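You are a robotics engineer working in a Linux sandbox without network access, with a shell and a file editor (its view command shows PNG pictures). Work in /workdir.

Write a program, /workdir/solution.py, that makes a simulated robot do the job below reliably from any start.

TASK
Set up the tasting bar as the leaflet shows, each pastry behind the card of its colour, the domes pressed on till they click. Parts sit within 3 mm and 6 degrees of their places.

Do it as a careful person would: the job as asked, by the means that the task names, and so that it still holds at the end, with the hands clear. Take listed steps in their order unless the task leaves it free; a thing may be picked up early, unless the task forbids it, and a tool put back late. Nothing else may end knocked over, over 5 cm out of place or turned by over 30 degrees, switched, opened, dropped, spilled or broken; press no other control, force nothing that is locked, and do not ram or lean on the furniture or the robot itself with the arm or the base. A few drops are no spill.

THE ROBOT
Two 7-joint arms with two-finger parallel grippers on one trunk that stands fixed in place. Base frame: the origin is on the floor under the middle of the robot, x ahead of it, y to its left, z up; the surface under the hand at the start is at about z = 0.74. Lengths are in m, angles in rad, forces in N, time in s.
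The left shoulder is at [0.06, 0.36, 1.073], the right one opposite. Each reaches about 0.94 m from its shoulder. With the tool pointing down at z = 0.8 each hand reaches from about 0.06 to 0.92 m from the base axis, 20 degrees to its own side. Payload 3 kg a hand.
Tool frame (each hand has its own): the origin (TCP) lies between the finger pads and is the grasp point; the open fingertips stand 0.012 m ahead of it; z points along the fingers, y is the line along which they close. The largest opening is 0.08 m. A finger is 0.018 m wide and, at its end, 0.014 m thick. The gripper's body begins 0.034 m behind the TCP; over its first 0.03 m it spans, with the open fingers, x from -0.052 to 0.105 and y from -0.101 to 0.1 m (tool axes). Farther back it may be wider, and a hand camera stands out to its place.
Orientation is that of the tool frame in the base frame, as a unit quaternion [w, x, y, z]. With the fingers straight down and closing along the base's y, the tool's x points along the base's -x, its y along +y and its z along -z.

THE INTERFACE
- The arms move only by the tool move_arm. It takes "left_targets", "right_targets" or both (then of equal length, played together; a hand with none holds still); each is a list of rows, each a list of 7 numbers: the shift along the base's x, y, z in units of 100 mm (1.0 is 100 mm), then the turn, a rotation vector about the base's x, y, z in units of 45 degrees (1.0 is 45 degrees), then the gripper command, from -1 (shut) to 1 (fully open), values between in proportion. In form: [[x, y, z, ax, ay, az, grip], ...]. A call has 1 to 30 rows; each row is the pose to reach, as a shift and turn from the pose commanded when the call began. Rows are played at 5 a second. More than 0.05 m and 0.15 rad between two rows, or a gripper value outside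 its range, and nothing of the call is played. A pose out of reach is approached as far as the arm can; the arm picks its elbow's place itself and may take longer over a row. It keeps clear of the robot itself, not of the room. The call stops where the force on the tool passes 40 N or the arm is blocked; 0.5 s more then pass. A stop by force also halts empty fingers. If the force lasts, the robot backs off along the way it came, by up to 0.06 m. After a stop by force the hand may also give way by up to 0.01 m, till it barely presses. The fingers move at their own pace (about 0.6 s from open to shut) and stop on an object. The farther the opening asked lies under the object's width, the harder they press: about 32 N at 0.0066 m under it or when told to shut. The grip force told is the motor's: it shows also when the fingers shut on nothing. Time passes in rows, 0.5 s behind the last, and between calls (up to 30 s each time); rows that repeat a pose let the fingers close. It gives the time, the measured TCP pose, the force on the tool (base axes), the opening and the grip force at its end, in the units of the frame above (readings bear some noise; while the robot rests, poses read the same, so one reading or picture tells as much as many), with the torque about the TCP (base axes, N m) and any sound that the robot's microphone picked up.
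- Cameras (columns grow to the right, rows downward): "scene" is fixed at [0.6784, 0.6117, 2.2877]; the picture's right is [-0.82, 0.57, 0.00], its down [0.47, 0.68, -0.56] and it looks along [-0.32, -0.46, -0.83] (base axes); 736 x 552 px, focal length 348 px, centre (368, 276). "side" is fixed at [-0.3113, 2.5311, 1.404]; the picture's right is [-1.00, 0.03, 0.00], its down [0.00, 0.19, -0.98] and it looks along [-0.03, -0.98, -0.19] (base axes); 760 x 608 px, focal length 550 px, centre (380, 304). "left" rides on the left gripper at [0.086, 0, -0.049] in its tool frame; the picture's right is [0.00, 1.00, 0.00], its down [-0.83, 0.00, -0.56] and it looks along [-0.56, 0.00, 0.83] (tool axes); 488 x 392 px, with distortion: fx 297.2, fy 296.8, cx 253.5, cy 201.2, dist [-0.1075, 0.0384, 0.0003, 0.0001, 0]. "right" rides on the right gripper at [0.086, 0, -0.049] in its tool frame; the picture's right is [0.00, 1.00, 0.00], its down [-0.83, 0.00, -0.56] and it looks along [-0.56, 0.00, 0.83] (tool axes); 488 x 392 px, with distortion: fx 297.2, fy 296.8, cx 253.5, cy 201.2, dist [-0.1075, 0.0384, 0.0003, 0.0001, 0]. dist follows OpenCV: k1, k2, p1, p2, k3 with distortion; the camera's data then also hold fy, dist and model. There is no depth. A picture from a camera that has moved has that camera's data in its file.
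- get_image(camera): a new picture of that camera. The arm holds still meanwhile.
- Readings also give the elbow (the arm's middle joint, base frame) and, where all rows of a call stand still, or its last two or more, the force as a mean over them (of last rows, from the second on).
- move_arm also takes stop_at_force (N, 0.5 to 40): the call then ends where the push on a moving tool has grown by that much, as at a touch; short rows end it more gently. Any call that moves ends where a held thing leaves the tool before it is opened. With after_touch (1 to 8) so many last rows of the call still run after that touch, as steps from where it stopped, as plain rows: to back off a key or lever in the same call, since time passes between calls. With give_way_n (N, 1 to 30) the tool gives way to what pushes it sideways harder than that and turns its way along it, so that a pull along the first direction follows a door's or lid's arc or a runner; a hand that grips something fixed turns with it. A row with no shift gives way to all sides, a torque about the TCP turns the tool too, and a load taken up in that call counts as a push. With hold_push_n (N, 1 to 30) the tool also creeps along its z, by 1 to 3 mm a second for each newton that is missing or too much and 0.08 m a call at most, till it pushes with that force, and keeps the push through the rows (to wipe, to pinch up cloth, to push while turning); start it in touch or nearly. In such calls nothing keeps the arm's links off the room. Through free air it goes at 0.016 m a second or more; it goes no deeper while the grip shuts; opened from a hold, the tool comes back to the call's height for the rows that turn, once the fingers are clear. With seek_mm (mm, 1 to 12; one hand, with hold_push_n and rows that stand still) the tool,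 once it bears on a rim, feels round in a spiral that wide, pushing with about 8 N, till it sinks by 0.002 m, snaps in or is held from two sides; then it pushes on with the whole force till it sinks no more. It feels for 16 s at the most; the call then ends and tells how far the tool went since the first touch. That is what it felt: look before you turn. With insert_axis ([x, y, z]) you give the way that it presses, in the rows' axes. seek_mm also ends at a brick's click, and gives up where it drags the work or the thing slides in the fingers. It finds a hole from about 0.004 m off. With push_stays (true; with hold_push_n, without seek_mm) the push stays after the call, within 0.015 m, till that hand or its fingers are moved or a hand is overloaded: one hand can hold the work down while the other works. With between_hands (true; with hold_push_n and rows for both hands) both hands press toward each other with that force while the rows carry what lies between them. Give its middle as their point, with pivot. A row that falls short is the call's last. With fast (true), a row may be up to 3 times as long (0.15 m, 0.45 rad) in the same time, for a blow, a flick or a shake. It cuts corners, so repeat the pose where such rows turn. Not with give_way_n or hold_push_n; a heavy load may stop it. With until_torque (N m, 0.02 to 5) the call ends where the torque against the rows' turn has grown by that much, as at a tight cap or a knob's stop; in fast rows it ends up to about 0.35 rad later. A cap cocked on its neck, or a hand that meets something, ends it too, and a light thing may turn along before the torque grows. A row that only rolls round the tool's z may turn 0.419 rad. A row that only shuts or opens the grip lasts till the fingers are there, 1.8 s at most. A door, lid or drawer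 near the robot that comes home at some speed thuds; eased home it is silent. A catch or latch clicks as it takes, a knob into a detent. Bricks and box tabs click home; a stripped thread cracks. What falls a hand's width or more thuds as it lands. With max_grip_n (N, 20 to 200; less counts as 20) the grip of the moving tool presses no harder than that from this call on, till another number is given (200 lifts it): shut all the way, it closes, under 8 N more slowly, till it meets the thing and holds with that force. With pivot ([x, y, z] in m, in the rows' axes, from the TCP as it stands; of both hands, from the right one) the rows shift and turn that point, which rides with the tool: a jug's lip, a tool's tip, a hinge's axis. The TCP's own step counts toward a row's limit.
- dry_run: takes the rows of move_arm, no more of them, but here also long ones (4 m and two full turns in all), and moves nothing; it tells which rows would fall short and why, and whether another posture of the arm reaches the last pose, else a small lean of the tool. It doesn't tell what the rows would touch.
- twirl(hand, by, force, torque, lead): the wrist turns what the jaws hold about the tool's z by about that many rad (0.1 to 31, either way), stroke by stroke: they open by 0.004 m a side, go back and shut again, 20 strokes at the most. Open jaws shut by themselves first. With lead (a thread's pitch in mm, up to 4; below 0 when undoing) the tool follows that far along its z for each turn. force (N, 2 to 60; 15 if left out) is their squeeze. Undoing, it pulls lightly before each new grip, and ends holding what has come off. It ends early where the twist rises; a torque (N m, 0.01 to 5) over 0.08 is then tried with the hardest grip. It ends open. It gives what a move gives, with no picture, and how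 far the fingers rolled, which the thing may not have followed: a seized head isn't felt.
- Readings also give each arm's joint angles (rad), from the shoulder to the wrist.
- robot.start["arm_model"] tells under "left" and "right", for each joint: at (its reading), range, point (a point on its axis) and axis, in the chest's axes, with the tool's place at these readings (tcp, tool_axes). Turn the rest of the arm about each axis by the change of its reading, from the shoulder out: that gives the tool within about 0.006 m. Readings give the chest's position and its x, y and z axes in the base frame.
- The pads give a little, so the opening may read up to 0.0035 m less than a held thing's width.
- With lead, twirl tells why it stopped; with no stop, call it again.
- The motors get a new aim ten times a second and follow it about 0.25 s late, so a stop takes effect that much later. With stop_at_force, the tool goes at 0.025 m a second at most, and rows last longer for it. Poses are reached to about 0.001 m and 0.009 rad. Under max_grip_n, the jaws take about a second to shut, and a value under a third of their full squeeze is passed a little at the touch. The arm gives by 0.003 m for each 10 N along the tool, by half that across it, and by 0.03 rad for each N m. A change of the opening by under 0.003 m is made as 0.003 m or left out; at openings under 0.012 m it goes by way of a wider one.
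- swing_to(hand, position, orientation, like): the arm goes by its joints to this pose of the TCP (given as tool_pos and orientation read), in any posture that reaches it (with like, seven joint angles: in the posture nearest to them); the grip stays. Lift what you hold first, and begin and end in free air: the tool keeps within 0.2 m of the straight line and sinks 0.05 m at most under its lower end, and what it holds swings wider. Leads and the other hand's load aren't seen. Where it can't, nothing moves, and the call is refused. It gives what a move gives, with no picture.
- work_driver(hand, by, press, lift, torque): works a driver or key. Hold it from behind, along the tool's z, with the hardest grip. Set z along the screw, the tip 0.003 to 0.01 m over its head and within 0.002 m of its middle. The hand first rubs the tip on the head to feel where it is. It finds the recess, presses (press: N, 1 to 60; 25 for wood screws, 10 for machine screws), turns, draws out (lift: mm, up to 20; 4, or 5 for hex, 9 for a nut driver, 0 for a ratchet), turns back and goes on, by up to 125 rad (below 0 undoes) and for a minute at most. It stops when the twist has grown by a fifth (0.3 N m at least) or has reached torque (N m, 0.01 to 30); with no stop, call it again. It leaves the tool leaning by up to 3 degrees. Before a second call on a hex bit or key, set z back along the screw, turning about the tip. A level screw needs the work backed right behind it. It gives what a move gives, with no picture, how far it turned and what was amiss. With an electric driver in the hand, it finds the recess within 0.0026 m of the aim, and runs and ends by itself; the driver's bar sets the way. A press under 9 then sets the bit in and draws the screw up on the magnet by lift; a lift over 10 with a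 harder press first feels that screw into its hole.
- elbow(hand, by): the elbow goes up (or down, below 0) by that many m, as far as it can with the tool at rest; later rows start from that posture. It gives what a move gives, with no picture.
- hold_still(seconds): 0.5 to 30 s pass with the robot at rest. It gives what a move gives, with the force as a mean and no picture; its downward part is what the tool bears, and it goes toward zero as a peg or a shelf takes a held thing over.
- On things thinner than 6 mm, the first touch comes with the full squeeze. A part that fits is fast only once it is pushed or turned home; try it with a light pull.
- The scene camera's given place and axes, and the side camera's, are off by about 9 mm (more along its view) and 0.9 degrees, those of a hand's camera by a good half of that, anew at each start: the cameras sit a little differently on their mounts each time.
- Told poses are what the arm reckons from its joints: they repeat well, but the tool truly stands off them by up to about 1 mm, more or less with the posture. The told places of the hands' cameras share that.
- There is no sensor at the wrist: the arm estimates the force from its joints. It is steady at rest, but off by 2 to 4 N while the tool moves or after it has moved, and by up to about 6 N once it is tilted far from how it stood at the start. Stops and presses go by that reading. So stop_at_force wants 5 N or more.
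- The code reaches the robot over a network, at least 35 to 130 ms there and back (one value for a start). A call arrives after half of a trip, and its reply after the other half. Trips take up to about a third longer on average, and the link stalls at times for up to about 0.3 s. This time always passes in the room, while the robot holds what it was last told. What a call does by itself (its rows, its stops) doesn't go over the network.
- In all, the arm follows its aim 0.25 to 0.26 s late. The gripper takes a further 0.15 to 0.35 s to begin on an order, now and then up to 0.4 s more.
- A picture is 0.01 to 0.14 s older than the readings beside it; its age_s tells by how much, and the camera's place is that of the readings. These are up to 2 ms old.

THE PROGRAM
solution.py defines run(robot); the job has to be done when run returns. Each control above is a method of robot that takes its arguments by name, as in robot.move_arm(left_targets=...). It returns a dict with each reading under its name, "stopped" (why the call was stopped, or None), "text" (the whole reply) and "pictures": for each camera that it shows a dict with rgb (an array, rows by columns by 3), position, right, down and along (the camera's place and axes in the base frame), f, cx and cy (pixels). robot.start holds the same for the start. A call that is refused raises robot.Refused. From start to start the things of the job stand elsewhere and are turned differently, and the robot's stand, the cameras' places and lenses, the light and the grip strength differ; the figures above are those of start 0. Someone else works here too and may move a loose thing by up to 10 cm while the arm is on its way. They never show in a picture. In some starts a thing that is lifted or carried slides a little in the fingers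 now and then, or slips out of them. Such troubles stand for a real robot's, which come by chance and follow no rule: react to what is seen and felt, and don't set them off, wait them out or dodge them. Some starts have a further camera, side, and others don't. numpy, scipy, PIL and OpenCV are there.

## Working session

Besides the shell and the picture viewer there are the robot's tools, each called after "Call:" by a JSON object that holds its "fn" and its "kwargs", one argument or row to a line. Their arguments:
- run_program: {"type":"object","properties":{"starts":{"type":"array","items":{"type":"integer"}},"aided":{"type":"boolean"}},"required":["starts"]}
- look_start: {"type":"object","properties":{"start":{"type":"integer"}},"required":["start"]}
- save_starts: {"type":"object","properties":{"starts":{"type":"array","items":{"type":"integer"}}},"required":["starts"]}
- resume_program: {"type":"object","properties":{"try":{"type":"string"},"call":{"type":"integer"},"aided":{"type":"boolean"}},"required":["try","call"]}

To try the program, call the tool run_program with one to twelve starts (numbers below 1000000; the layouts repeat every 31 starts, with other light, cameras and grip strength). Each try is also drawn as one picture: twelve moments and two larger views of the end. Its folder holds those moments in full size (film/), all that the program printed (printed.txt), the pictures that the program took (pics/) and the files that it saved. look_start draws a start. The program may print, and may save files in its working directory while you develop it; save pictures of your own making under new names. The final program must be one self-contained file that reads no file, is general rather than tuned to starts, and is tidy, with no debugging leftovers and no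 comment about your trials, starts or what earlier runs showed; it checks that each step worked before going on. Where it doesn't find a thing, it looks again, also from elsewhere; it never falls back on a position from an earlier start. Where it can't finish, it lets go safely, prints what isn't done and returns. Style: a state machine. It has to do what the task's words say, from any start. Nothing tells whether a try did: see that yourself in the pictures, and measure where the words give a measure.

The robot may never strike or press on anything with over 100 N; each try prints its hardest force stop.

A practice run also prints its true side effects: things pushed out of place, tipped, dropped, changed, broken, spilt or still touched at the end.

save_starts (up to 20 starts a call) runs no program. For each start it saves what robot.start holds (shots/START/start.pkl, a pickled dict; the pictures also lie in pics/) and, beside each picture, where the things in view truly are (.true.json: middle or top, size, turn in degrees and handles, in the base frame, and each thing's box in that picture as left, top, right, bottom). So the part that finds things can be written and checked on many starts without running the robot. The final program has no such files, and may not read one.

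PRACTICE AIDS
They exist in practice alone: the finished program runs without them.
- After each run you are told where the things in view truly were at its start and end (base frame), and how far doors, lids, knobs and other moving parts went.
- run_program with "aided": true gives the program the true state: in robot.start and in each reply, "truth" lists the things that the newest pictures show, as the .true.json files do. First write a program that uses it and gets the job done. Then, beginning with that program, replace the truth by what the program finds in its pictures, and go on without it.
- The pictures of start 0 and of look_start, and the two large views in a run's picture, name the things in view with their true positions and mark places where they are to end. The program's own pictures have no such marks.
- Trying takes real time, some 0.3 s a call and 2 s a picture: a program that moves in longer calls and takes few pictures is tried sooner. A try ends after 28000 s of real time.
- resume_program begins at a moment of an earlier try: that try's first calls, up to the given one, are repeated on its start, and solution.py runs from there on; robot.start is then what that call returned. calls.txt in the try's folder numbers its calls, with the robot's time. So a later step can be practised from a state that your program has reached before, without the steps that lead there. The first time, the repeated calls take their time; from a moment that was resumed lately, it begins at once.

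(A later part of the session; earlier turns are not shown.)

```bash
cd /workdir && cat dev/src/50_job.py
```

```text
# ---------------------------------------------------------------- the job

# Survey poses of the left hand (x, y, z, yaw, pitch in degrees); the right hand takes their mirror images.
# The second round looks from elsewhere.
SURVEYS = (((0.42, 0.48, 1.12, 0, 15), (0.68, 0.42, 1.12, 0, 5), (0.66, 0.07, 1.12, 10, 5),
            (0.45, 0.08, 1.12, 0, 15), (0.63, 0.08, 1.03, -110, 10), (0.60, 0.0, 1.0, 45, 10)),
           ((0.40, 0.52, 1.04, 60, 10), (0.62, 0.56, 1.04, 70, 10), (0.70, 0.32, 1.04, -170, -10),
            (0.68, 0.12, 1.06, -60, 10), (0.42, 0.22, 1.02, -50, 10)))
MOST_TRIES, MOST_MISSES, MOST_NUDGES, MOST_SURVEYS = 9, 18, 5, 30
TOUCH, MOST_PRESS = 5.0, 33.0
SOFT_SINK = 0.004
CENTRED = 0.0013        # a pastry farther off the middle of its cup is nudged there


class State(Enum):
    SURVEY = auto()
    CHOOSE = auto()
    APPROACH = auto()
    GRASP = auto()
    CARRY = auto()
    AIM = auto()
    INSERT = auto()
    PRESS = auto()
    RELEASE = auto()
    CHECK = auto()
    CENTRE = auto()
    PUT_BACK = auto()
    FINISH = auto()
    DONE = auto()


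class Job:
    """The state machine: each state is the method of its name and returns the next state."""

    def __init__(self, robot):
        self.link = Link(robot)
        self.arms = [Arm(self.link, 'left'), Arm(self.link, 'right')]
        self.scene = Scene()
        self.surveys = 0
        self.rounds, self.views = 0, []     # survey rounds and their views since anything was last touched
        self.lost_at = None                 # where to look more closely in the next survey
        self.tries, self.nudges, self.failed_plans, self.given_up = Counter(), Counter(), [], set()
        self.doubted = set()                # seats at which the board seemed moved
        self.plan = self.arm = self.part = None
        self.seat = self.fallbacks = None   # where the part is taken, and where it can be put back
        self.held = None                    # its frame in the tool, while it is held
        self.held_share = None              # how well its outline fitted there at best
        self.board = None                   # the board as this hand's camera has it
        self.known_poses = {}               # tool poses that are known to have the part at a seat
        self.overview = None                # the part as seen from over it
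        self.goal = self.misses = self.spiral = None

    def run(self):
        state = State.SURVEY
        while state is not State.DONE:
            try:
                state = getattr(self, state.name.lower())()
            except self.link.robot.Refused as refusal:
                print('The robot refused:', refusal)
                state = State.DONE if state is State.FINISH else State.FINISH
        for seat in self.scene.seats:
            if not self.scene.is_filled(seat):
                print('Not done:', seat)

    # ---- helpers

    @property
    def grip(self):
        return self.plan.hold.grip

    def travel(self, arm, goal):
        """Takes the hand, with what it holds, to the goal by a clear way. Returns whether it got there."""
        load = (self.part, self.held) if self.held and arm is self.arm else ()
        route = find_route(arm, arm.pose, goal, self.scene.solids(), hand_body(arm.opening, *load))
        return bool(route) and arm.can_follow(route) and arm.move(*route)

    def park(self, arms):
        for arm in arms:
            is_parked = np.linalg.norm(arm.pose[:3] - arm.park[:3]) < 0.02 or self.travel(arm, arm.park)
            if not is_parked:
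                arm.rise(max(0.03, 0.98 - arm.pose[2]))
                is_parked = self.travel(arm, arm.park)
            if arm.twist > 0.15 if is_parked else arm.pose[2] > 0.95:
                arm.swing_home()

    def look_round(self, arm):
        """Views from the survey's poses and from round the place where a part was lost."""
        self.park(self.arms)
        arm.set_opening(FULL_OPENING)
        poses = [pose_at((x, y * arm.side, z), yaw * arm.side * DEG, pitch * DEG)
                 for x, y, z, yaw, pitch in SURVEYS[self.rounds % len(SURVEYS)]]
        if self.lost_at is not None and arm is self.arm:
            x, y = self.lost_at[:2] - arm.shoulder[:2]
            poses += [pose_at((*self.lost_at[:2], TABLE_Z + 0.2), math.atan2(y, x) + yaw * DEG, 10 * DEG) for yaw in (-60, 0, 60)]
        return [arm.look() for pose in poses if self.travel(arm, pose)]

    def find_board(self):
        """Finds the board and calibrates both cameras on it."""
        own_views = [[view for view in self.views if view.camera is arm.camera] for arm in self.arms]
        if not all(own_views):
            return
        for views in own_views:
            views[0].camera.correction[:3] = find_pads(views)
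            for view in views:
                view.update()
        coarse = spot_board(self.views)
        fits = [calibrate(views, coarse) for views in own_views] if coarse else []
        if fits and min(fit.share for fit in fits) > 0.3:
            a, b = (fit.frame for fit in fits)
            self.scene.board = upright((*(a.origin + b.origin)[:2] / 2, TABLE_Z), a.yaw + wrap(b.yaw - a.yaw) / 2)

    def adopt(self, plan):
        """Makes this the present plan, if there is one."""
        if plan:
            self.plan, self.arm, self.part, self.seat = plan, plan.arm, plan.part, plan.seat
        return bool(plan)

    def go_over_part(self):
        """Takes the other hand away and this one, open, over the part. Returns whether it got there."""
        arm = self.arm
        self.rounds, self.views = 0, []
        self.park(other for other in self.arms if other is not arm or arm.twist > 0.45)
        if arm.asked_opening != self.grip.opening:
            arm.set_opening(self.grip.opening)
        return self.travel(arm, raised(self.plan.pick, LOOK_HEIGHT))

    def fail(self, what):
        """Counts a failed try on the present part."""
        print(f'{self.part}: {what}')
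        self.tries[self.part] += 1
        self.failed_plans.append(self.plan)

    def lose(self, what):
        """Backs off and has the part looked for."""
        self.fail(what)
        self.held = self.part.frame = self.part.seat = None
        self.lost_at = self.arm.pose[:3]
        self.arm.rise(max(0.05, TABLE_Z + self.part.height + 0.1 - self.arm.pose[2]))
        return State.SURVEY

    def aim_hand(self, frame):
        """Notes that the part stands at this frame and sets the goal so that the planned hold fits it."""
        hold, pick = self.plan.hold.frame, self.plan.pick
        planned = tool_frame(pick) @ hold
        self.part.frame = self.part.like(frame, planned)
        self.goal = tool_pose(self.part.frame @ hold.inverse(), pick[3])

    def close_on_part(self):
        arm, part = self.arm, self.part
        if part.is_soft:
            snug = self.grip.width - 0.0006 * min(self.tries[part], 3)
            arm.set_opening(self.grip.width + 0.004, max_grip_n=part.grip_force)
            arm.cradle([snug - 0.0013] * 2 + [snug] * 2, SOFT_SINK)
        else:
            arm.set_opening(0.0, max_grip_n=part.grip_force)
        pose = arm.pose
        self.held = tool_frame(pose_at(pose, self.goal[3], pose[4], self.goal[5])).inverse() @ part.frame
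        self.held.origin[1], self.held_share = self.plan.hold.frame.origin[1], SURE_SHARE

    def feels_part(self):
        return self.arm.opening > 0.0015 and self.arm.squeeze > 0.8

    def watch_part(self):
        """Looks at the held part and notes if it has slid. Returns the view, or None if the part is gone."""
        arm, part = self.arm, self.part
        view = arm.look()
        fit = measure_held(view, part, self.held, self.held_share)
        is_seen = fit.share > 0.4 and part.solids(fit.frame)[0].distance(view.tool.origin) < 0.009
        if not (self.feels_part() or part.is_soft and is_seen):
            if part.is_soft:
                arm.set_opening(self.grip.width - 0.003)
            if not self.feels_part():
                return None
        self.held, self.held_share = view.tool.inverse() @ fit.frame, max(self.held_share, fit.share)
        return view

    def watch_board(self, view, load):
        """Notes where this view has the board at the seat. Returns False if the board seems to have been moved."""
        scene, seat = self.scene, self.seat
        fit = scene.measure_board(view, self.board, seat, load)
        if fit.share < 0.35 or apart(fit.frame(seat.frame.origin), scene.board(seat.frame.origin)) > SEAT_TOLERANCE:
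            return seat in self.doubted or fit.count < 10 and self.board is not scene.board
        if fit.count > 25:
            self.board = fit.frame
        return True

    def sees_pastry_shifted(self, view):
        """Whether the pastry that the held dome is to cover has left the middle of its cup."""
        pastry = next(part for part in self.scene.parts if part.seat in self.seat.needs)
        fit, offset = self.scene.find_in_seat(view, self.board, pastry, pastry.seat)
        is_shifted = fit.share > SURE_SHARE and np.linalg.norm(offset) > 1.7 * CENTRED and self.nudges[pastry] < MOST_NUDGES
        if is_shifted:
            pastry.offset = offset
        return is_shifted

    def has_clicked(self):
        return any('snap' in sound or 'click' in sound for sound in self.link.sounds)

    def set_down_here(self):
        """Lowers the held part until it touches something."""
        self.arm.lower(raised(self.arm.pose, TABLE_Z - self.part.lowest(self.arm.tool @ self.held)), TOUCH)
        self.seat = Spot(self.arm.tool @ self.held)

    # ---- states

    def survey(self):
        """Looks over the whole table with both hands and finds the board, the leaflet and the parts."""
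        scene = self.scene
        for arm in self.arms:
            self.views += self.look_round(arm)
        self.surveys, self.rounds, self.lost_at = self.surveys + 1, self.rounds + 1, None
        if scene.board:
            scene.find_board_again(self.views)
        else:
            self.find_board()
        if scene.board:
            scene.leaflet = find_leaflet(self.views) or scene.leaflet
            scene.review(self.views)
            scene.find_missing(self.views, everywhere=self.surveys > 1)
        if self.rounds < len(SURVEYS) and not all(part.frame for part in scene.parts):
            return State.SURVEY
        return State.CHOOSE if scene.board else State.FINISH

    def choose(self):
        """Picks the next part of the first unfinished step, with a hand and a grip for it."""
        scene = self.scene
        for part in scene.parts:
            if (isinstance(part, Pastry) and part.seat and not scene.is_covered(part.seat)
                    and np.linalg.norm(part.offset) > CENTRED and self.nudges[part] < MOST_NUDGES):
                self.nudges[part] += 1
                if self.adopt(centring_plan(scene, self.arms, part)):
                    return State.CENTRE
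        may_survey = not self.rounds and self.surveys < MOST_SURVEYS
        waiting = [seat for seat in scene.open_seats() if seat not in self.given_up]
        if not waiting:
            return State.SURVEY if may_survey else State.FINISH
        step = [seat for seat in waiting if seat.kind is waiting[0].kind]
        loose = [part for part in scene.parts if part.frame and not part.seat and self.tries[part] < MOST_TRIES]
        jobs = [(part, seat) for seat in step for part in loose if seat.takes(part)]
        fallen = list(dict.fromkeys(part for part, _ in jobs if part.is_askew))
        jobs = [(part, seat) for part, seat in jobs if part not in fallen]
        plan = shifting_plan(scene, self.arms, fallen, self.failed_plans) or best_plan(scene, self.arms, jobs, self.failed_plans)
        if jobs and not plan:
            movable = [part for part in loose if not isinstance(part, Card)]
            plan = clearing_plan(scene, self.arms, jobs, movable, self.failed_plans)
        if self.adopt(plan):
            self.tries[self.part] += isinstance(self.seat, Spot)
            return State.APPROACH
        if may_survey:
            return State.SURVEY
        self.given_up.update(step)
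        return State.CHOOSE

    def approach(self):
        """Goes over the part and looks where it is now."""
        arm, part, scene = self.arm, self.part, self.scene
        if not self.go_over_part():
            self.fail('the hand did not get over it')
            return State.CHOOSE
        self.overview = arm.look()
        frame = scene.find_near(part, [self.overview], part.frame, 0.015)
        if frame is None:
            scene.mistaken.append((part, part.frame.origin))
            return self.lose('not where it was')
        if apart(frame.origin, part.frame.origin) > 0.005:
            self.tries[part] += 1
            part.frame = frame
            return State.CHOOSE
        self.aim_hand(frame)
        return State.GRASP

    def grasp(self):
        """Goes down round the part, looks at it once more, closes the fingers and lifts it."""
        arm, part, scene = self.arm, self.part, self.scene
        over = SOFT_SINK * part.is_soft
        arm.move(raised(self.goal, LOOK_HEIGHT - 0.005))
        if arm.lower(raised(self.goal, over), TOUCH) > 0.002:
            return self.lose('the hand met something on its way down')
        view = arm.look()
        fit = scene.measure(part, [view], part.frame, may_turn=False)
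        if fit.share < 0.35 or apart(fit.frame.origin, part.frame.origin) > 0.005:
            return self.lose('not between the fingers')
        self.fallbacks = scene.fallback_spots(part)
        self.aim_hand(scene.measure(part, [self.overview, view], fit.frame, (6, 3, 2), may_turn=False, rise=0.001).frame)
        arm.move(raised(self.goal, over))
        if self.grip.tips == SKIM:
            arm.lower(raised(self.goal, -2 * SKIM), TOUCH, 0.001)
        self.close_on_part()
        if not part.is_soft and abs(arm.opening - self.grip.width) > 0.004:
            arm.set_opening(self.grip.opening)
            return self.lose('missed by the fingers')
        self.known_poses = {spot: [self.goal] for spot in self.fallbacks if apart(spot.frame.origin, part.frame.origin) < 0.006}
        self.known_poses[self.seat] = [self.plan.place]
        part.frame = None
        arm.rise(0.03, speed=0.05)
        return State.CARRY if self.watch_part() else self.lose('slipped out')

    def carry(self):
        """Takes the part over its place."""
        arm, part, scene = self.arm, self.part, self.scene
        options = stances(arm, part, self.held, self.seat.release_frame(scene.board), release_opening(self.grip), scene.solids())
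        options.sort(key=lambda stance: stance.cost + part.flip_cost * stance.flipped + travel_cost(arm.pose, stance.pose))
        self.board, self.misses, self.spiral = scene.board, 0, 0
        for pose in [stance.pose for stance in options[:6]] + self.known_poses.get(self.seat, []):
            if self.travel(arm, raised(pose, LOOK_HEIGHT)):
                return State.AIM
            if not self.watch_part():
                return self.lose('slipped out')
        self.fail('no way to its place')
        return State.PUT_BACK

    def aim(self):
        """Measures the part in the fingers and the board, and brings the part close over its place."""
        arm, part, seat = self.arm, self.part, self.seat
        for is_close in (False, True)[self.misses > 0:]:
            view = self.watch_part()
            if not view:
                return self.lose('slipped out')
            now = arm.tool @ self.held
            if isinstance(seat, Seat) and not self.watch_board(view, part.solids(now)):
                self.doubted.add(seat)
                self.fail('the board is not where it was')
                return State.PUT_BACK
            if isinstance(seat, Seat) and isinstance(part, Dome) and not is_close and self.sees_pastry_shifted(view):
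                self.fail('the pastry has shifted')
                return State.PUT_BACK
            board = self.board
            if isinstance(seat, Seat) and isinstance(part, (Pastry, Dome)):
                board = self.scene.centre_on_cup(view.without(part.solids(now) * part.is_soft), board, seat)
            self.goal = tool_pose(part.like(seat.release_frame(board), now) @ self.held.inverse(), arm.yaw)
            if not is_close:
                arm.move(raised(self.goal, arm.pose[2] - self.goal[2] - 0.003))
                arm.lower(raised(self.goal, seat.depth + 0.012), TOUCH + 1)
        return State.INSERT

    def insert(self):
        """Lowers the part into its place; after each landing on the rim, at the next point of a small spiral."""
        arm, part, seat = self.arm, self.part, self.seat
        angle, radius = 2.4 * self.spiral, 0.0006 * self.spiral ** 0.6
        goal = self.goal + [radius * math.cos(angle), radius * math.sin(angle), 0, 0, 0, 0]
        self.link.sounds.clear()
        arm.lower(raised(goal, seat.depth + 0.004), TOUCH + 1)
        left = arm.lower(goal, TOUCH + 1, 0.002) if seat.depth else arm.lower(raised(goal, -0.006), TOUCH, 0.001)
        if not part.is_soft and not self.feels_part():
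            return self.lose('slipped out')
        is_dome = isinstance(part, Dome) and isinstance(seat, Seat)
        if not seat.depth or left < 0.45 * seat.depth or is_dome and self.has_clicked():
            return State.PRESS if is_dome else State.RELEASE
        self.misses, self.spiral, self.held_share = self.misses + 1, self.spiral + 1, SURE_SHARE
        if left > seat.depth + 0.002:       # it touched early, so it has slid down in the fingers
            self.spiral = 0
        if left > seat.depth - 0.002:       # it stands on the rim, which tells how high it sits in the fingers
            self.held = arm.tool.inverse() @ Frame((seat.depth - left) * UP) @ arm.tool @ self.held
        arm.rise(seat.depth + 0.006)
        if self.misses < MOST_MISSES:
            return State.AIM
        self.fail('does not go in')
        arm.rise(0.03)
        return State.PUT_BACK

    def press(self):
        """Presses the dome down until it clicks. If the hand leans or it won't click, leaves it for a new grip."""
        arm = self.arm
        for _ in range(24 if abs(self.goal[4]) < 24 * DEG else 0):
            if self.has_clicked() or arm.push > MOST_PRESS:
                break
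            arm.nudge(-0.0015 * UP)
        arm.nudge(0.0003 * max(0.0, arm.push - 2) * UP)
        if not self.has_clicked():
            self.fail('has not clicked')
            self.seat = Spot(self.seat.release_frame(self.board))
        return State.RELEASE

    def release(self):
        """Opens the fingers and takes the hand up."""
        self.arm.set_opening(release_opening(self.grip))
        self.held = None
        self.arm.rise(LOOK_HEIGHT)
        return State.CHECK

    def check(self):
        """Looks whether the part stands where it was to go."""
        part, seat, scene = self.part, self.seat, self.scene
        view = self.arm.look()
        if isinstance(seat, Spot):
            part.frame = scene.find_near(part, [view], seat.frame, 0.015)
            if not part.frame:
                return self.lose('did not stay where it was set down')
            part.is_askew = part.frame.tilt > LEVEL
            return State.CHOOSE if seat is self.plan.seat else State.SURVEY
        self.watch_board(view, part.solids(self.board @ seat.frame))
        fit, offset = scene.find_in_seat(view, self.board, part, seat)
        if fit.share < 0.35 or np.linalg.norm(offset) > SEAT_TOLERANCE + part.play:
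            return self.lose('is not in its place')
        scene.put(part, seat, offset)
        return State.CHOOSE

    def centre(self):
        """Nudges a pastry to the middle of its cup: the fingers close there until both just touch it."""
        arm, part, seat, scene = self.arm, self.part, self.seat, self.scene
        if not self.go_over_part():
            return State.CHOOSE
        view, self.board = arm.look().without(part.solids(Frame(part.offset) @ part.frame)), scene.board
        if not self.watch_board(view, []):
            self.doubted.add(seat)
            return State.SURVEY
        self.aim_hand(scene.centre_on_cup(view, self.board, seat) @ seat.frame)
        arm.move(raised(self.goal, 0.02))
        if arm.lower(self.goal, TOUCH, 0.002) < 0.003:
            arm.set_opening(self.grip.width, max_grip_n=part.grip_force)
        return State.RELEASE

    def put_back(self):
        """Chooses where to set down a part that can't be brought to its place."""
        if self.fallbacks:
            self.seat = self.fallbacks.pop(0)
            return State.CARRY
        self.set_down_here()
        return State.RELEASE

    def finish(self):
        """Sets down what is still held and takes both hands away."""
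        if self.held:
            self.set_down_here()
            self.release()
        self.park(self.arms)
        return State.DONE


def run(robot):
    Job(robot).run()
```

```bash
cd /workdir && cat dev/src/10_view.py dev/src/15_edges.py
```

```text
# ---------------------------------------------------------------- pictures

class Camera:
    """What is known about a hand camera: its told seat in the tool, the correction to it, its colour cast."""

    def __init__(self, picture, tool):
        self.seat = tool.inverse() @ told_frame(picture)
        self.correction = np.zeros(6)
        self.table_tint = None


def told_frame(picture):
    u, _, vt = np.linalg.svd(np.array([picture['right'], picture['down'], picture['along']], float).T)
    return Frame(picture['position'], u @ vt)


class View:
    """One picture of a hand camera, with its colours scaled so that the table top is (1, 1, 1)."""

    def __init__(self, picture, camera, opening):
        self.camera, self.opening = camera, opening
        self.told = told_frame(picture)
        self.tool = self.told @ camera.seat.inverse()
        self.focal = np.array([picture['f'], picture.get('fy', picture['f'])])
        self.centre = np.array([picture['cx'], picture['cy']])
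        self.dist = np.array(picture.get('dist', np.zeros(5)), float)
        self.clear = np.ones(picture['rgb'].shape[:2], np.uint8)
        self.update()
        rgb = cv2.GaussianBlur(picture['rgb'].astype(np.float32), (0, 0), 0.6) + 4.0
        self.colour = rgb / self.table_colour(rgb)
        log = np.log(cv2.GaussianBlur(self.colour, (0, 0), 0.7))
        self.light, self.red, self.yellow = log.mean(axis=2), log[..., 0] - log[..., 1], log[..., 1] - log[..., 2]

    def correct(self, correction):
        self.frame = self.told.moved(correction)
        self.place = self.frame.origin

    def update(self):
        """Applies the camera's correction and leaves out the fingers."""
        self.correct(self.camera.correction)
        self.clear[:] = 1
        for side in (1, -1):
            for piece in finger_pieces(side, self.opening):
                self.hide(self.tool(piece))

    def table_colour(self, rgb):
        x, y = np.meshgrid(np.arange(*WORK_X, 0.005), np.arange(*WORK_Y, 0.005))
        pixels = self.project(np.stack([x, y, 0 * x + TABLE_Z], -1))
        seen = np.log(sample(rgb, np.vstack([pixels[self.sees(pixels)], self.centre])))
        tints = -np.diff(seen, axis=1)
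        tint = np.median(tints, axis=0) if self.camera.table_tint is None else self.camera.table_tint
        level = np.median(seen[:, 1])
        for radius in ((0.15, 0.08, 0.05) if self.camera.table_tint is None else (0.04,)):
            near = np.linalg.norm(tints - tint, axis=1) < radius
            if near.sum() > 0.1 * len(near):
                tint, level = np.median(tints[near], axis=0), np.median(seen[near, 1])
        if self.camera.table_tint is None:
            self.camera.table_tint = tint
        return np.exp(level + np.array([tint[0], 0, -tint[1]])).astype(np.float32)

    def hide(self, points, margin=3):
        """Leaves out what lies behind the convex body with these corner points."""
        hull = cv2.convexHull(np.clip(self.project(points), -2000, 2000).round().astype(np.int32))
        cv2.fillConvexPoly(self.clear, hull, 0)
        cv2.polylines(self.clear, [hull], True, 0, 2 * margin + 1)

    def without(self, solids):
        """A copy that also leaves out these solids."""
        view = copy.copy(self)
        view.clear = self.clear.copy()
        for solid in solids:
            points = solid.hull[self.frame.local(solid.hull)[:, 2] > 0.005]
            if len(points) > 2:
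                view.hide(points, 1)
        return view

    def project(self, points):
        """Pixels of points; those behind the camera or far off its axis land outside the picture."""
        q = self.frame.local(points)
        depth = np.maximum(q[..., 2], 1e-4)
        x, y = np.clip(q[..., 0] / depth, -9, 9), np.clip(q[..., 1] / depth, -9, 9)
        r2 = np.minimum(x * x + y * y, 2.5)
        k1, k2, p1, p2, k3 = self.dist
        gain = 1 + r2 * (k1 + r2 * (k2 + r2 * k3))
        xy = np.stack([x * gain + 2 * p1 * x * y + p2 * (r2 + 2 * x * x),
                       y * gain + p1 * (r2 + 2 * y * y) + 2 * p2 * x * y], -1)
        return xy * self.focal + self.centre

    def rays(self, pixels):
        k = np.array([[self.focal[0], 0, self.centre[0]], [0, self.focal[1], self.centre[1]], [0, 0, 1]])
        n = cv2.undistortPointsIter(np.asarray(pixels, float).reshape(-1, 1, 2), k, self.dist, None, None,
                                    (cv2.TERM_CRITERIA_COUNT, 15, 0)).reshape(-1, 2)
        return unit(np.c_[n, np.ones(len(n))] @ self.frame.axes.T)

    def on_level(self, pixels, z):
        d = self.rays(pixels)
        return self.place + d * ((z - self.place[2]) / np.minimum(d[:, 2], -1e-3))[:, None]

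    def inside(self, pixels, margin=2.0):
        rows, columns = self.clear.shape
        return np.all((pixels > margin) & (pixels < np.array([columns, rows]) - 1 - margin), axis=-1)

    def sees(self, pixels, margin=2.0):
        """Which pixels lie in the picture and clear of the fingers and of what they hold."""
        return self.inside(pixels, margin) & (sample(self.clear, pixels) > 0)


def sample(image, pixels):
    """The image's values at any array of pixels."""
    flat = np.asarray(pixels, np.float32).reshape(-1, 2)
    padded = np.pad(flat, ((0, 256 - len(flat) % 256), (0, 0))).reshape(-1, 256, 2)
    out = cv2.remap(image, padded, None, cv2.INTER_LINEAR, borderMode=cv2.BORDER_REPLICATE)
    return out.reshape((-1,) + image.shape[2:])[:len(flat)].reshape(pixels.shape[:-1] + image.shape[2:])


def finger_pieces(side, opening):
    """A finger as two convex pieces, in the tool frame."""
    inner = opening / 2
    tip = corners((-0.009, 0.0095), (inner, inner + 0.0145), (-0.007, 0.0095))
    shank = np.vstack([corners((-0.009, 0.0105), (inner + 0.007, inner + 0.016), (-0.007,)),
                       corners((-0.011, 0.011), (inner + 0.010, inner + 0.028), (-0.030,))])
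    return [piece * [1, side, 1] for piece in (tip, shank)]


# ---------------------------------------------------------------- fitting outlines to pictures
# An outline is an array with a row per edge point: place, outward normal, tangent, and the mix of
# (red, green, blue) that rises outward across the edge.

LIGHTER = np.array([1, 1, 1]) / 3


def edge_line(a, b, normal, count, mix):
    a, b = np.array(a, float), np.array(b, float)
    places = a + (b - a) * np.linspace(0, 1, count)[:, None]
    return np.hstack([places, np.tile(np.r_[normal, unit(b - a), mix], (count, 1))])


def edge_ring(centre, radius, count, mix):
    angle = np.arange(count) * 2 * math.pi / count
    out = np.c_[np.cos(angle), np.sin(angle), 0 * angle]
    return np.hstack([np.array(centre) + radius * out, out, np.cross(UP, out), np.tile(mix, (count, 1))])


def revolved(profile, count=32):
    """The corner points of a round body, from (radius, height) pairs."""
    return np.vstack([edge_ring((0, 0, z), radius, count, LIGHTER)[:, :3] for radius, z in profile])


def silhouette(points, eye, count, mix):
    """The outline of the convex body with these corner points, as seen from the eye."""
    look = unit(points.mean(axis=0) - eye)
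    right = unit(np.cross(look, (0.3, 0.1, 1.0)))
    flat = (points - eye) @ np.c_[right, np.cross(look, right)] / ((points - eye) @ look)[:, None]
    order = cv2.convexHull((flat * 1000).astype(np.float32), returnPoints=False).ravel()
    order = np.r_[order, order[0]]
    run = np.r_[0, np.cumsum(np.linalg.norm(np.diff(flat[order], axis=0), axis=1))]
    at = np.interp((np.arange(count) + 0.5) / count * run[-1], run, np.arange(len(run)))
    a, b = points[order[at.astype(int)]], points[order[at.astype(int) + 1]]
    places = a + (b - a) * (at % 1)[:, None]
    normals = unit(np.cross(b - a, places - eye))
    normals *= np.sign(np.sum(normals * (places - points.mean(axis=0)), axis=1))[:, None]
    return np.hstack([places, normals, unit(np.cross(places - eye, normals)), np.tile(mix, (count, 1))])


def facing(outline, eye):
    """How far each edge's normal points toward the eye, from -1 to 1."""
    return np.sum(unit(eye - outline[:, :3]) * outline[:, 3:6], axis=1)


class Match:
    """The edges of a picture that lie within `reach` pixels of an outline."""

    def __init__(self, view, outline, frame, reach, colour=None):
        pixels = view.project(frame(outline[:, :3]))
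        along = unit(view.project(frame(outline[:, :3] + outline[:, 6:9] * 1e-4)) - pixels)
        across = np.c_[-along[:, 1], along[:, 0]]
        outward = view.project(frame(outline[:, :3] + outline[:, 3:6] * 1e-4)) - pixels
        across *= np.where(np.sum(outward * across, axis=1) < 0, -1, 1)[:, None]
        offsets = np.arange(-reach - 1, reach + 1.01, 0.5)
        scan = pixels[:, None] + offsets[:, None] * across[:, None]
        image = view.colour if colour is None else colour
        profile = sum(sample(image, scan + k * along[:, None]) for k in (-1, 0, 1)) / 3
        level = np.sum(profile * outline[:, None, 9:], axis=2) / (0.15 + profile.mean(axis=(1, 2)))[:, None]
        slope = level[:, 2:] - level[:, :-2]
        peak, row = 1 + np.argmax(slope[:, 1:-1], axis=1), np.arange(len(outline))
        before, top, after = slope[row, peak - 1], slope[row, peak], slope[row, peak + 1]
        fine = np.clip(0.5 * (before - after) / np.minimum(before - 2 * top + after, -1e-9), -1, 1)
        found = pixels + (offsets[peak + 1] + 0.5 * fine)[:, None] * across
        visible = view.sees if colour is None else view.inside
        seen = visible(pixels) & visible(found)
        good = seen & (top > 0.03) & (top >= before) & (top >= after)
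        self.view, self.seen = view, int(seen.sum())
        self.points, self.found, self.across = outline[good, :3], found[good], across[good]

    def misses(self, frame):
        return np.sum((self.view.project(frame(self.points)) - self.found) * self.across, axis=1)


def solve(misses, start, slack, reach):
    """Robust least squares over the unknowns that have some slack; the slack also ties them to zero."""
    free, scale = np.flatnonzero(slack), max(0.6, reach / 4)

    def filled(x):
        full = np.zeros(len(slack))
        full[free] = x * slack[free]
        return full

    def residuals(x):
        e = misses(filled(x))
        return np.r_[np.sign(e) * scale * np.sqrt(np.log1p((e / scale) ** 2)), x]

    return filled(least_squares(residuals, start[free] / slack[free], ftol=1e-4, x_scale=1.0, max_nfev=25).x)


Fit = namedtuple('Fit', 'frame share count')


def fit_body(views, shape, frame, slack, reaches=(8, 4, 2), about=None, start=np.zeros(6)):
    """Fits a body's outline to the views; the slack is given in the axes `about` (by default its own).

    Returns its frame, the share of its visible outline that fits, and the count of these edge points.
    """
    about = about or frame
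    held, change, slack = about.inverse() @ frame, np.array(start, float), np.array(slack, float)
    for reach in reaches:
        frame = about.moved(change) @ held
        matches = [Match(view, shape(frame.local(view.place)), frame, reach) for view in views]

        def misses(trial):
            trial_frame = about.moved(trial) @ held
            return np.concatenate([match.misses(trial_frame) for match in matches])

        change = solve(misses, change, slack, reach)
    count = int(np.sum(np.abs(misses(change)) < 1.2))
    return Fit(about.moved(change) @ held, count / max(1, sum(match.seen for match in matches)), count)


# ---------------------------------------------------------------- spotting things by their colour
# A patch is a rounded rectangle at some height that a colour test fills, with a rim round it that it leaves empty.

Patch = namedtuple('Patch', 'test height half radius rim')


def level_map(views, test, grid, z):
    """On the level z: 1 where the views pass the test, -1 where they fail it, 0 where none sees the place."""
    points = np.dstack([*grid, np.full(grid[0].shape, z)])
    total, weights = np.zeros(grid[0].shape), np.zeros(grid[0].shape)
    for view in views:
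        distance2 = np.sum((points - view.place) ** 2, axis=2)
        near = distance2 < 0.7 ** 2
        pixels = view.project(points[near])
        weight = view.sees(pixels) / distance2[near] ** 2
        total[near] += weight * (2 * sample(test(view).astype(np.float32), pixels) - 1)
        weights[near] += weight
    return (total / np.maximum(weights, 1e-9)).astype(np.float32)


def spot(views, patches, level, window, step, yaw_step, least, most):
    """Scores and coarse frames of up to `most` bodies that stand on the level, best first; window is (centre, half width)."""
    spans = [WORK_X, WORK_Y] if window is None else [(c - window[1], c + window[1]) for c in window[0][:2]]
    grid = np.meshgrid(*[np.arange(*span, step) for span in spans], indexing='ij')
    maps = [level_map(views, patch.test, grid, level + patch.height) for patch in patches]
    yaws = np.arange(0, math.pi, yaw_step) if yaw_step else [0.0]
    best, best_yaw = np.full(grid[0].shape, -1.0), np.zeros(grid[0].shape)
    for yaw in yaws:
        scores = []
        for patch, evidence in zip(patches, maps):
            n = int((math.hypot(*patch.half) + patch.radius + patch.rim) / step) + 1
            gx, gy = np.meshgrid(*[np.arange(-n, n + 1) * step] * 2, indexing='ij')
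            c, s = math.cos(yaw), math.sin(yaw)
            beyond = np.hypot(np.maximum(np.abs(c * gx + s * gy) - patch.half[0], 0),
                              np.maximum(np.abs(c * gy - s * gx) - patch.half[1], 0)) - patch.radius
            core, rim = beyond <= 0, (beyond > 0) & (beyond < patch.rim)
            kernel = (core / core.sum() - rim / rim.sum()) / 2
            scores.append(cv2.filter2D(evidence, -1, kernel, borderType=cv2.BORDER_CONSTANT))
        score = (np.min(scores, axis=0) * 3 + np.mean(scores, axis=0)) / 4
        best_yaw[score > best] = yaw
        best = np.maximum(best, score)
    found = []
    spacing = max(0.03, max(patch.half[0] for patch in patches))
    while len(found) < most and best.max() > least:
        at = np.unravel_index(np.argmax(best), best.shape)
        found.append((best[at], upright((grid[0][at], grid[1][at], level), best_yaw[at])))
        best[np.hypot(grid[0] - grid[0][at], grid[1] - grid[1][at]) < spacing] = -1
    return found
```

```bash
cd /workdir && cat dev/rv.py tmp/fn.sh dev/t_fallen.py dev/drops.py tmp/tr.py tmp/st.py; ls runs | tail -20; df -h . | tail -1
```

```text
"Replay helpers for v2 logs: R=Run(name); R.view(n) = View of the get_image call n; R.scene(n) = scene as known before call n; R.state(n)"
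import sys; sys.path.insert(0,'/workdir/dev')
from runs import *
G=lib(); globals().update(G)
class Run:
    def __init__(s,run):
        s.run=run; s.d=f'/workdir/runs/{run}'; s.L={}; s.rd={}; s.file={}; rd=None
        fs=iter(sorted([f for f in glob.glob(s.d+'/pics/*.png') if not os.path.basename(f).startswith('000')],key=lambda f:int(os.path.basename(f).split('_')[0])))
        for n,name,kw,r in log(run,False):
            if 'left_tool_pos' in r: rd=r
            s.L[n]=(name,kw,r); s.rd[n]=rd
            if name=='get_image': s.file[n]=next(fs,None)
        s.S=[]
        with open(s.d+'/scenes.pkl','rb') as f:
            while True:
                try: s.S.append(pickle.load(f))
                except EOFError: break
        s.cams={}
        for h,c in s.S[-1]['cams'].items():
            cam=Camera.__new__(Camera); cam.seat=Frame(*c[0]); cam.correction=c[1]; cam.table_tint=c[2]; s.cams[h]=cam
    def view(s,n):
        name,kw,r=s.L[n]; h=kw['camera']; p=dict(r['pictures'][h]); p['rgb']=cv2.imread(s.file[n])[:,:,::-1].copy()
        return View(p,s.cams[h],s.rd[n][h+'_grip_width'])
    def state(s,n): return next(x for x in s.S if x['n0']<n<=x['n1'])
    def before(s,n): return s.S[max(0,s.S.index(s.state(n))-1)] if False else s.S[max(0,[i for i,x in enumerate(s.S) if x['n0']<n<=x['n1']][0]-1)]
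    def scene(s,n,after=False):
        x=s.state(n) if after else s.before(n); sc=Scene(); F=lambda f:f and Frame(*f); sc.board=F(x['board']); sc.leaflet=F(x['leaflet'])
        for p,(f,k) in zip(sc.parts,x['parts']): p.frame=F(f); p.seat=None if k is None else sc.seats[k]
        sc.trodden=[np.array(f[0]) for f,k in s.S[0]['parts'] if f]; sc.note_holders(); return sc
    def looks(s,state=None,kind=None):
        names=[p.name for p in Scene().parts]
        return [n for n in s.file if n<=s.S[-1]['n1'] and (state is None or s.state(n)['state'] in state) and (kind is None or s.state(n)['part'] is not None and names[s.state(n)['part']] in kind)]
    def truth(s,n,name): return [t for t in s.L[n][2].get('truth',[]) if name in t['name']]
def show(ims,cols,scale=1.0,labels=None): sheet(ims,'/workdir/tmp/a.png',cols,scale,labels or ['']*len(ims))
class FakeArm(Arm):
    pose=None
def fake_arms(R):
    class Rb: start=R.L[0][2]
    link=Link(Rb); arms=[FakeArm(link,'left'),FakeArm(link,'right')]
    for a in arms: a.pose=a.park
    return arms
def tell(pl): return pl and '%s cost %.0f grip(%.0f,%.0f) pick %s place %s tilt %.0f'%(pl.arm.name,pl.cost,pl.hold.grip.yaw/DEG,pl.hold.grip.shift*1e3,np.round(np.r_[pl.pick[:3],pl.pick[3:]/DEG],2),np.round(np.r_[pl.place[:3],pl.place[3:]/DEG],2),pl.seat.frame.tilt/DEG)
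def why(sc,arms,part):
    "per hold: best hand gap / finger gap / ease at the pick"
    for h in holds(part,part.rest_at(part.frame)):
        for a in arms:
            st=stances(a,part,h.frame,part.frame,h.grip.opening,sc.solids(but=part))
            if st: print(' pick ok',a.name,'grip',round(h.grip.yaw/DEG),h.grip.shift,np.round(st[0].pose[3:]/DEG),round(st[0].cost,1))
mkinj () 
{ 
    ( echo;
    echo "SEED=$1; KINDS=$2; DROP=$3";
    cat dev/exp_inject.py ) > tmp/exp.py;
    dev/build.sh tmp/exp.py
}
import sys,time; sys.path.insert(0,"/workdir/dev")
from drops import *
def mk(t):
    k=next(c for c in (Cup,Pastry,Card,Rod,Sign,Pot,Dome) if TN[c.name] in t['name']); return k,(t['name'].split()[0] if k in(Pastry,Card) else None)
def setup(D,t):
    "scene knowing everything that was not dropped; views: last survey round + close looks"
    R=D.R; sc=R.scene(D.nsurvey,True); k,fl=mk(t)
    for p in sc.parts:
        if p.frame and not any(TN[p.name] in u['name'] and (p.flavour or '') in u['name'] and u['tilt']<3 and apart(u['centre'],p.frame.origin)<.008 for u in D.seen.values()) and (p.name not in('dome','toothpick pot') or apart(t['centre'],p.frame.origin)<.04): p.frame=None
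    part=next((p for p in sc.parts if isinstance(p,k) and p.flavour==fl and not p.frame),None) or k(fl)
    ns=[n for n in D.ns if n<=D.nsurvey][:12]+D.close(t['centre'],3)
    return sc,part,ns
if __name__=='__main__':
  for run in sys.argv[2:]:
    D=Drops(run)
    for t in D.cases:
        if sys.argv[1]!='all' and sys.argv[1] not in t['name']: continue
        sc,part,ns=setup(D,t); t0=time.time(); views=[D.view(n) for n in ns]
        f=sorted([(.8*m,x,'f') for m,x in sc.fallen_candidates(part,views)]+[(.9*m,x,'u') for h in {0,BOARD_TOP,part.seated_at,part.stands_at} for m,x in sc.candidates(part,views,.74+h)],key=lambda e:-e[0])
        print(run[9:],part,t['tilt'],'%.0fs'%(time.time()-t0),' | '.join('%s%.2f t%.0f d%.0f z%.0f'%(k,s,x.tilt/DEG,apart(part.middle(x),t['centre'])*1e3,(part.middle(x)[2]-t['centre'][2])*1e3) for s,x,k in f[:4] if s>.15),flush=True)
        if f and f[0][0]>.3 and t['tilt']>45:
            v=D.view(D.close(t['centre'],1)[0]); x=f[0][1]; im=draw(v,part.lying_outline(x.local(v.place)),x,1); cv2.circle(im,tuple(v.project(x((0,0,part.height))).round().astype(int).tolist()),4,(255,0,0),-1)
            r=max(110,int(part.height*1700),int(part.half[0]*3000)); cv2.imwrite('/workdir/tmp/f_%s_%d.png'%(run,D.cases.index(t)),cv2.resize(cv2.getRectSubPix(im,(r,r),tuple(map(float,v.project(part.middle(x))))),(170,170)))
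"drop data: D=Drops(run): D.R, D.views {n:View}, D.cases [(part name, flavour, truth)], D.close(place)"
import sys; sys.path.insert(0,'/workdir/dev')
from rv import *
TN={'cup':'cup','pastry':'bak','card':'flav','rod':'rod','sign':'tasting sign','toothpick pot':'pot','dome':'dome'}
class Drops:
    def __init__(s,run):
        s.R=R=Run(run); s.n0=n0=int([l for l in open(R.d+'/printed.txt') if l.startswith('dropped')][0].split()[1])
        key=lambda t:(t['name'],tuple(np.round(np.array(t['centre'])/0.004)))
        s.seen={key(t):t for n in R.L if n>n0 for t in R.L[n][2].get('truth',[])}
        first={key(t) for n in R.L if n<40 for t in R.L[n][2].get('truth',[])}
        s.cases=[t for k,t in sorted(s.seen.items()) if k not in first]
        s.ns=[n for n in R.file if n>n0]; s.nsurvey=R.S[-2]['n1'] if R.S[-1]['state']=='finish' else R.S[-1]['n1']; s._v={}
    def view(s,n):
        if n not in s._v: s._v[n]=s.R.view(n)
        return s._v[n]
    def close(s,place,k=3):
        ns=[n for n in s.ns if n>s.nsurvey]
        ns=[n for n in ns if s.view(n).sees(s.view(n).project(np.array([place])))[0]]
        return sorted(ns,key=lambda n:np.linalg.norm(s.view(n).place-place))[:k]
"tr.py RUN [a b] [filter..]: compact trace"
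import sys,re
L=open('/workdir/runs/%s/trace.txt'%sys.argv[1]).read().split('\n'); a=sys.argv[2:]
lo,hi=(int(a[0]),int(a[1])) if len(a)>1 and a[0].isdigit() else (0,99999); f=[x for x in a if not x.isdigit()]
for l in L:
    w=l.split()
    if not w or not lo<=int(w[0])<=hi: continue
    l=re.sub(r' R\w\w\([^)]*\)','',l); w=l.split()
    if 'brief' in f and not (w[2] in('choose','survey') or '!!' in l): continue
    if [x for x in f if x!='brief'] and not any(x in l for x in f if x!='brief'): continue
    print(w[0],w[2],*w[5:] if w[2]!='x' else '')
"st.py RUN call name : known frame vs truth after the state at that call"
import sys; sys.path.insert(0,'/workdir/dev')
from drops import *
R=Run(sys.argv[1]); name=sys.argv[2]
for n in map(int,sys.argv[3:]):
    sc=R.scene(n,True); x=R.state(n)
    for p in sc.parts:
        if str(p)==name and not p.seat:
            T=[t for m in range(x['n1'],x['n0'],-1) for t in R.truth(m,TN[p.name]) if (p.flavour or '') in t['name']]
            T=list({tuple(t['centre']):t for t in T}.values())
            print(n,p,p.frame and (np.round(p.middle(p.frame),3),round(p.frame.tilt/DEG)),'truth',[(t['centre'],t['yaw'],t['tilt']) for t in T])
023_start4
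023_start5
023_start6
024_start4
025_start1
025_start23
025_start25
025_start26
025_start4
025_start5
026_start1
026_start23
026_start4
026_start5
027_start0
027_start19
027_start4
027_start6
028_start0
028_start19
/dev/vda        252G  2.4G   79G   3% /
```

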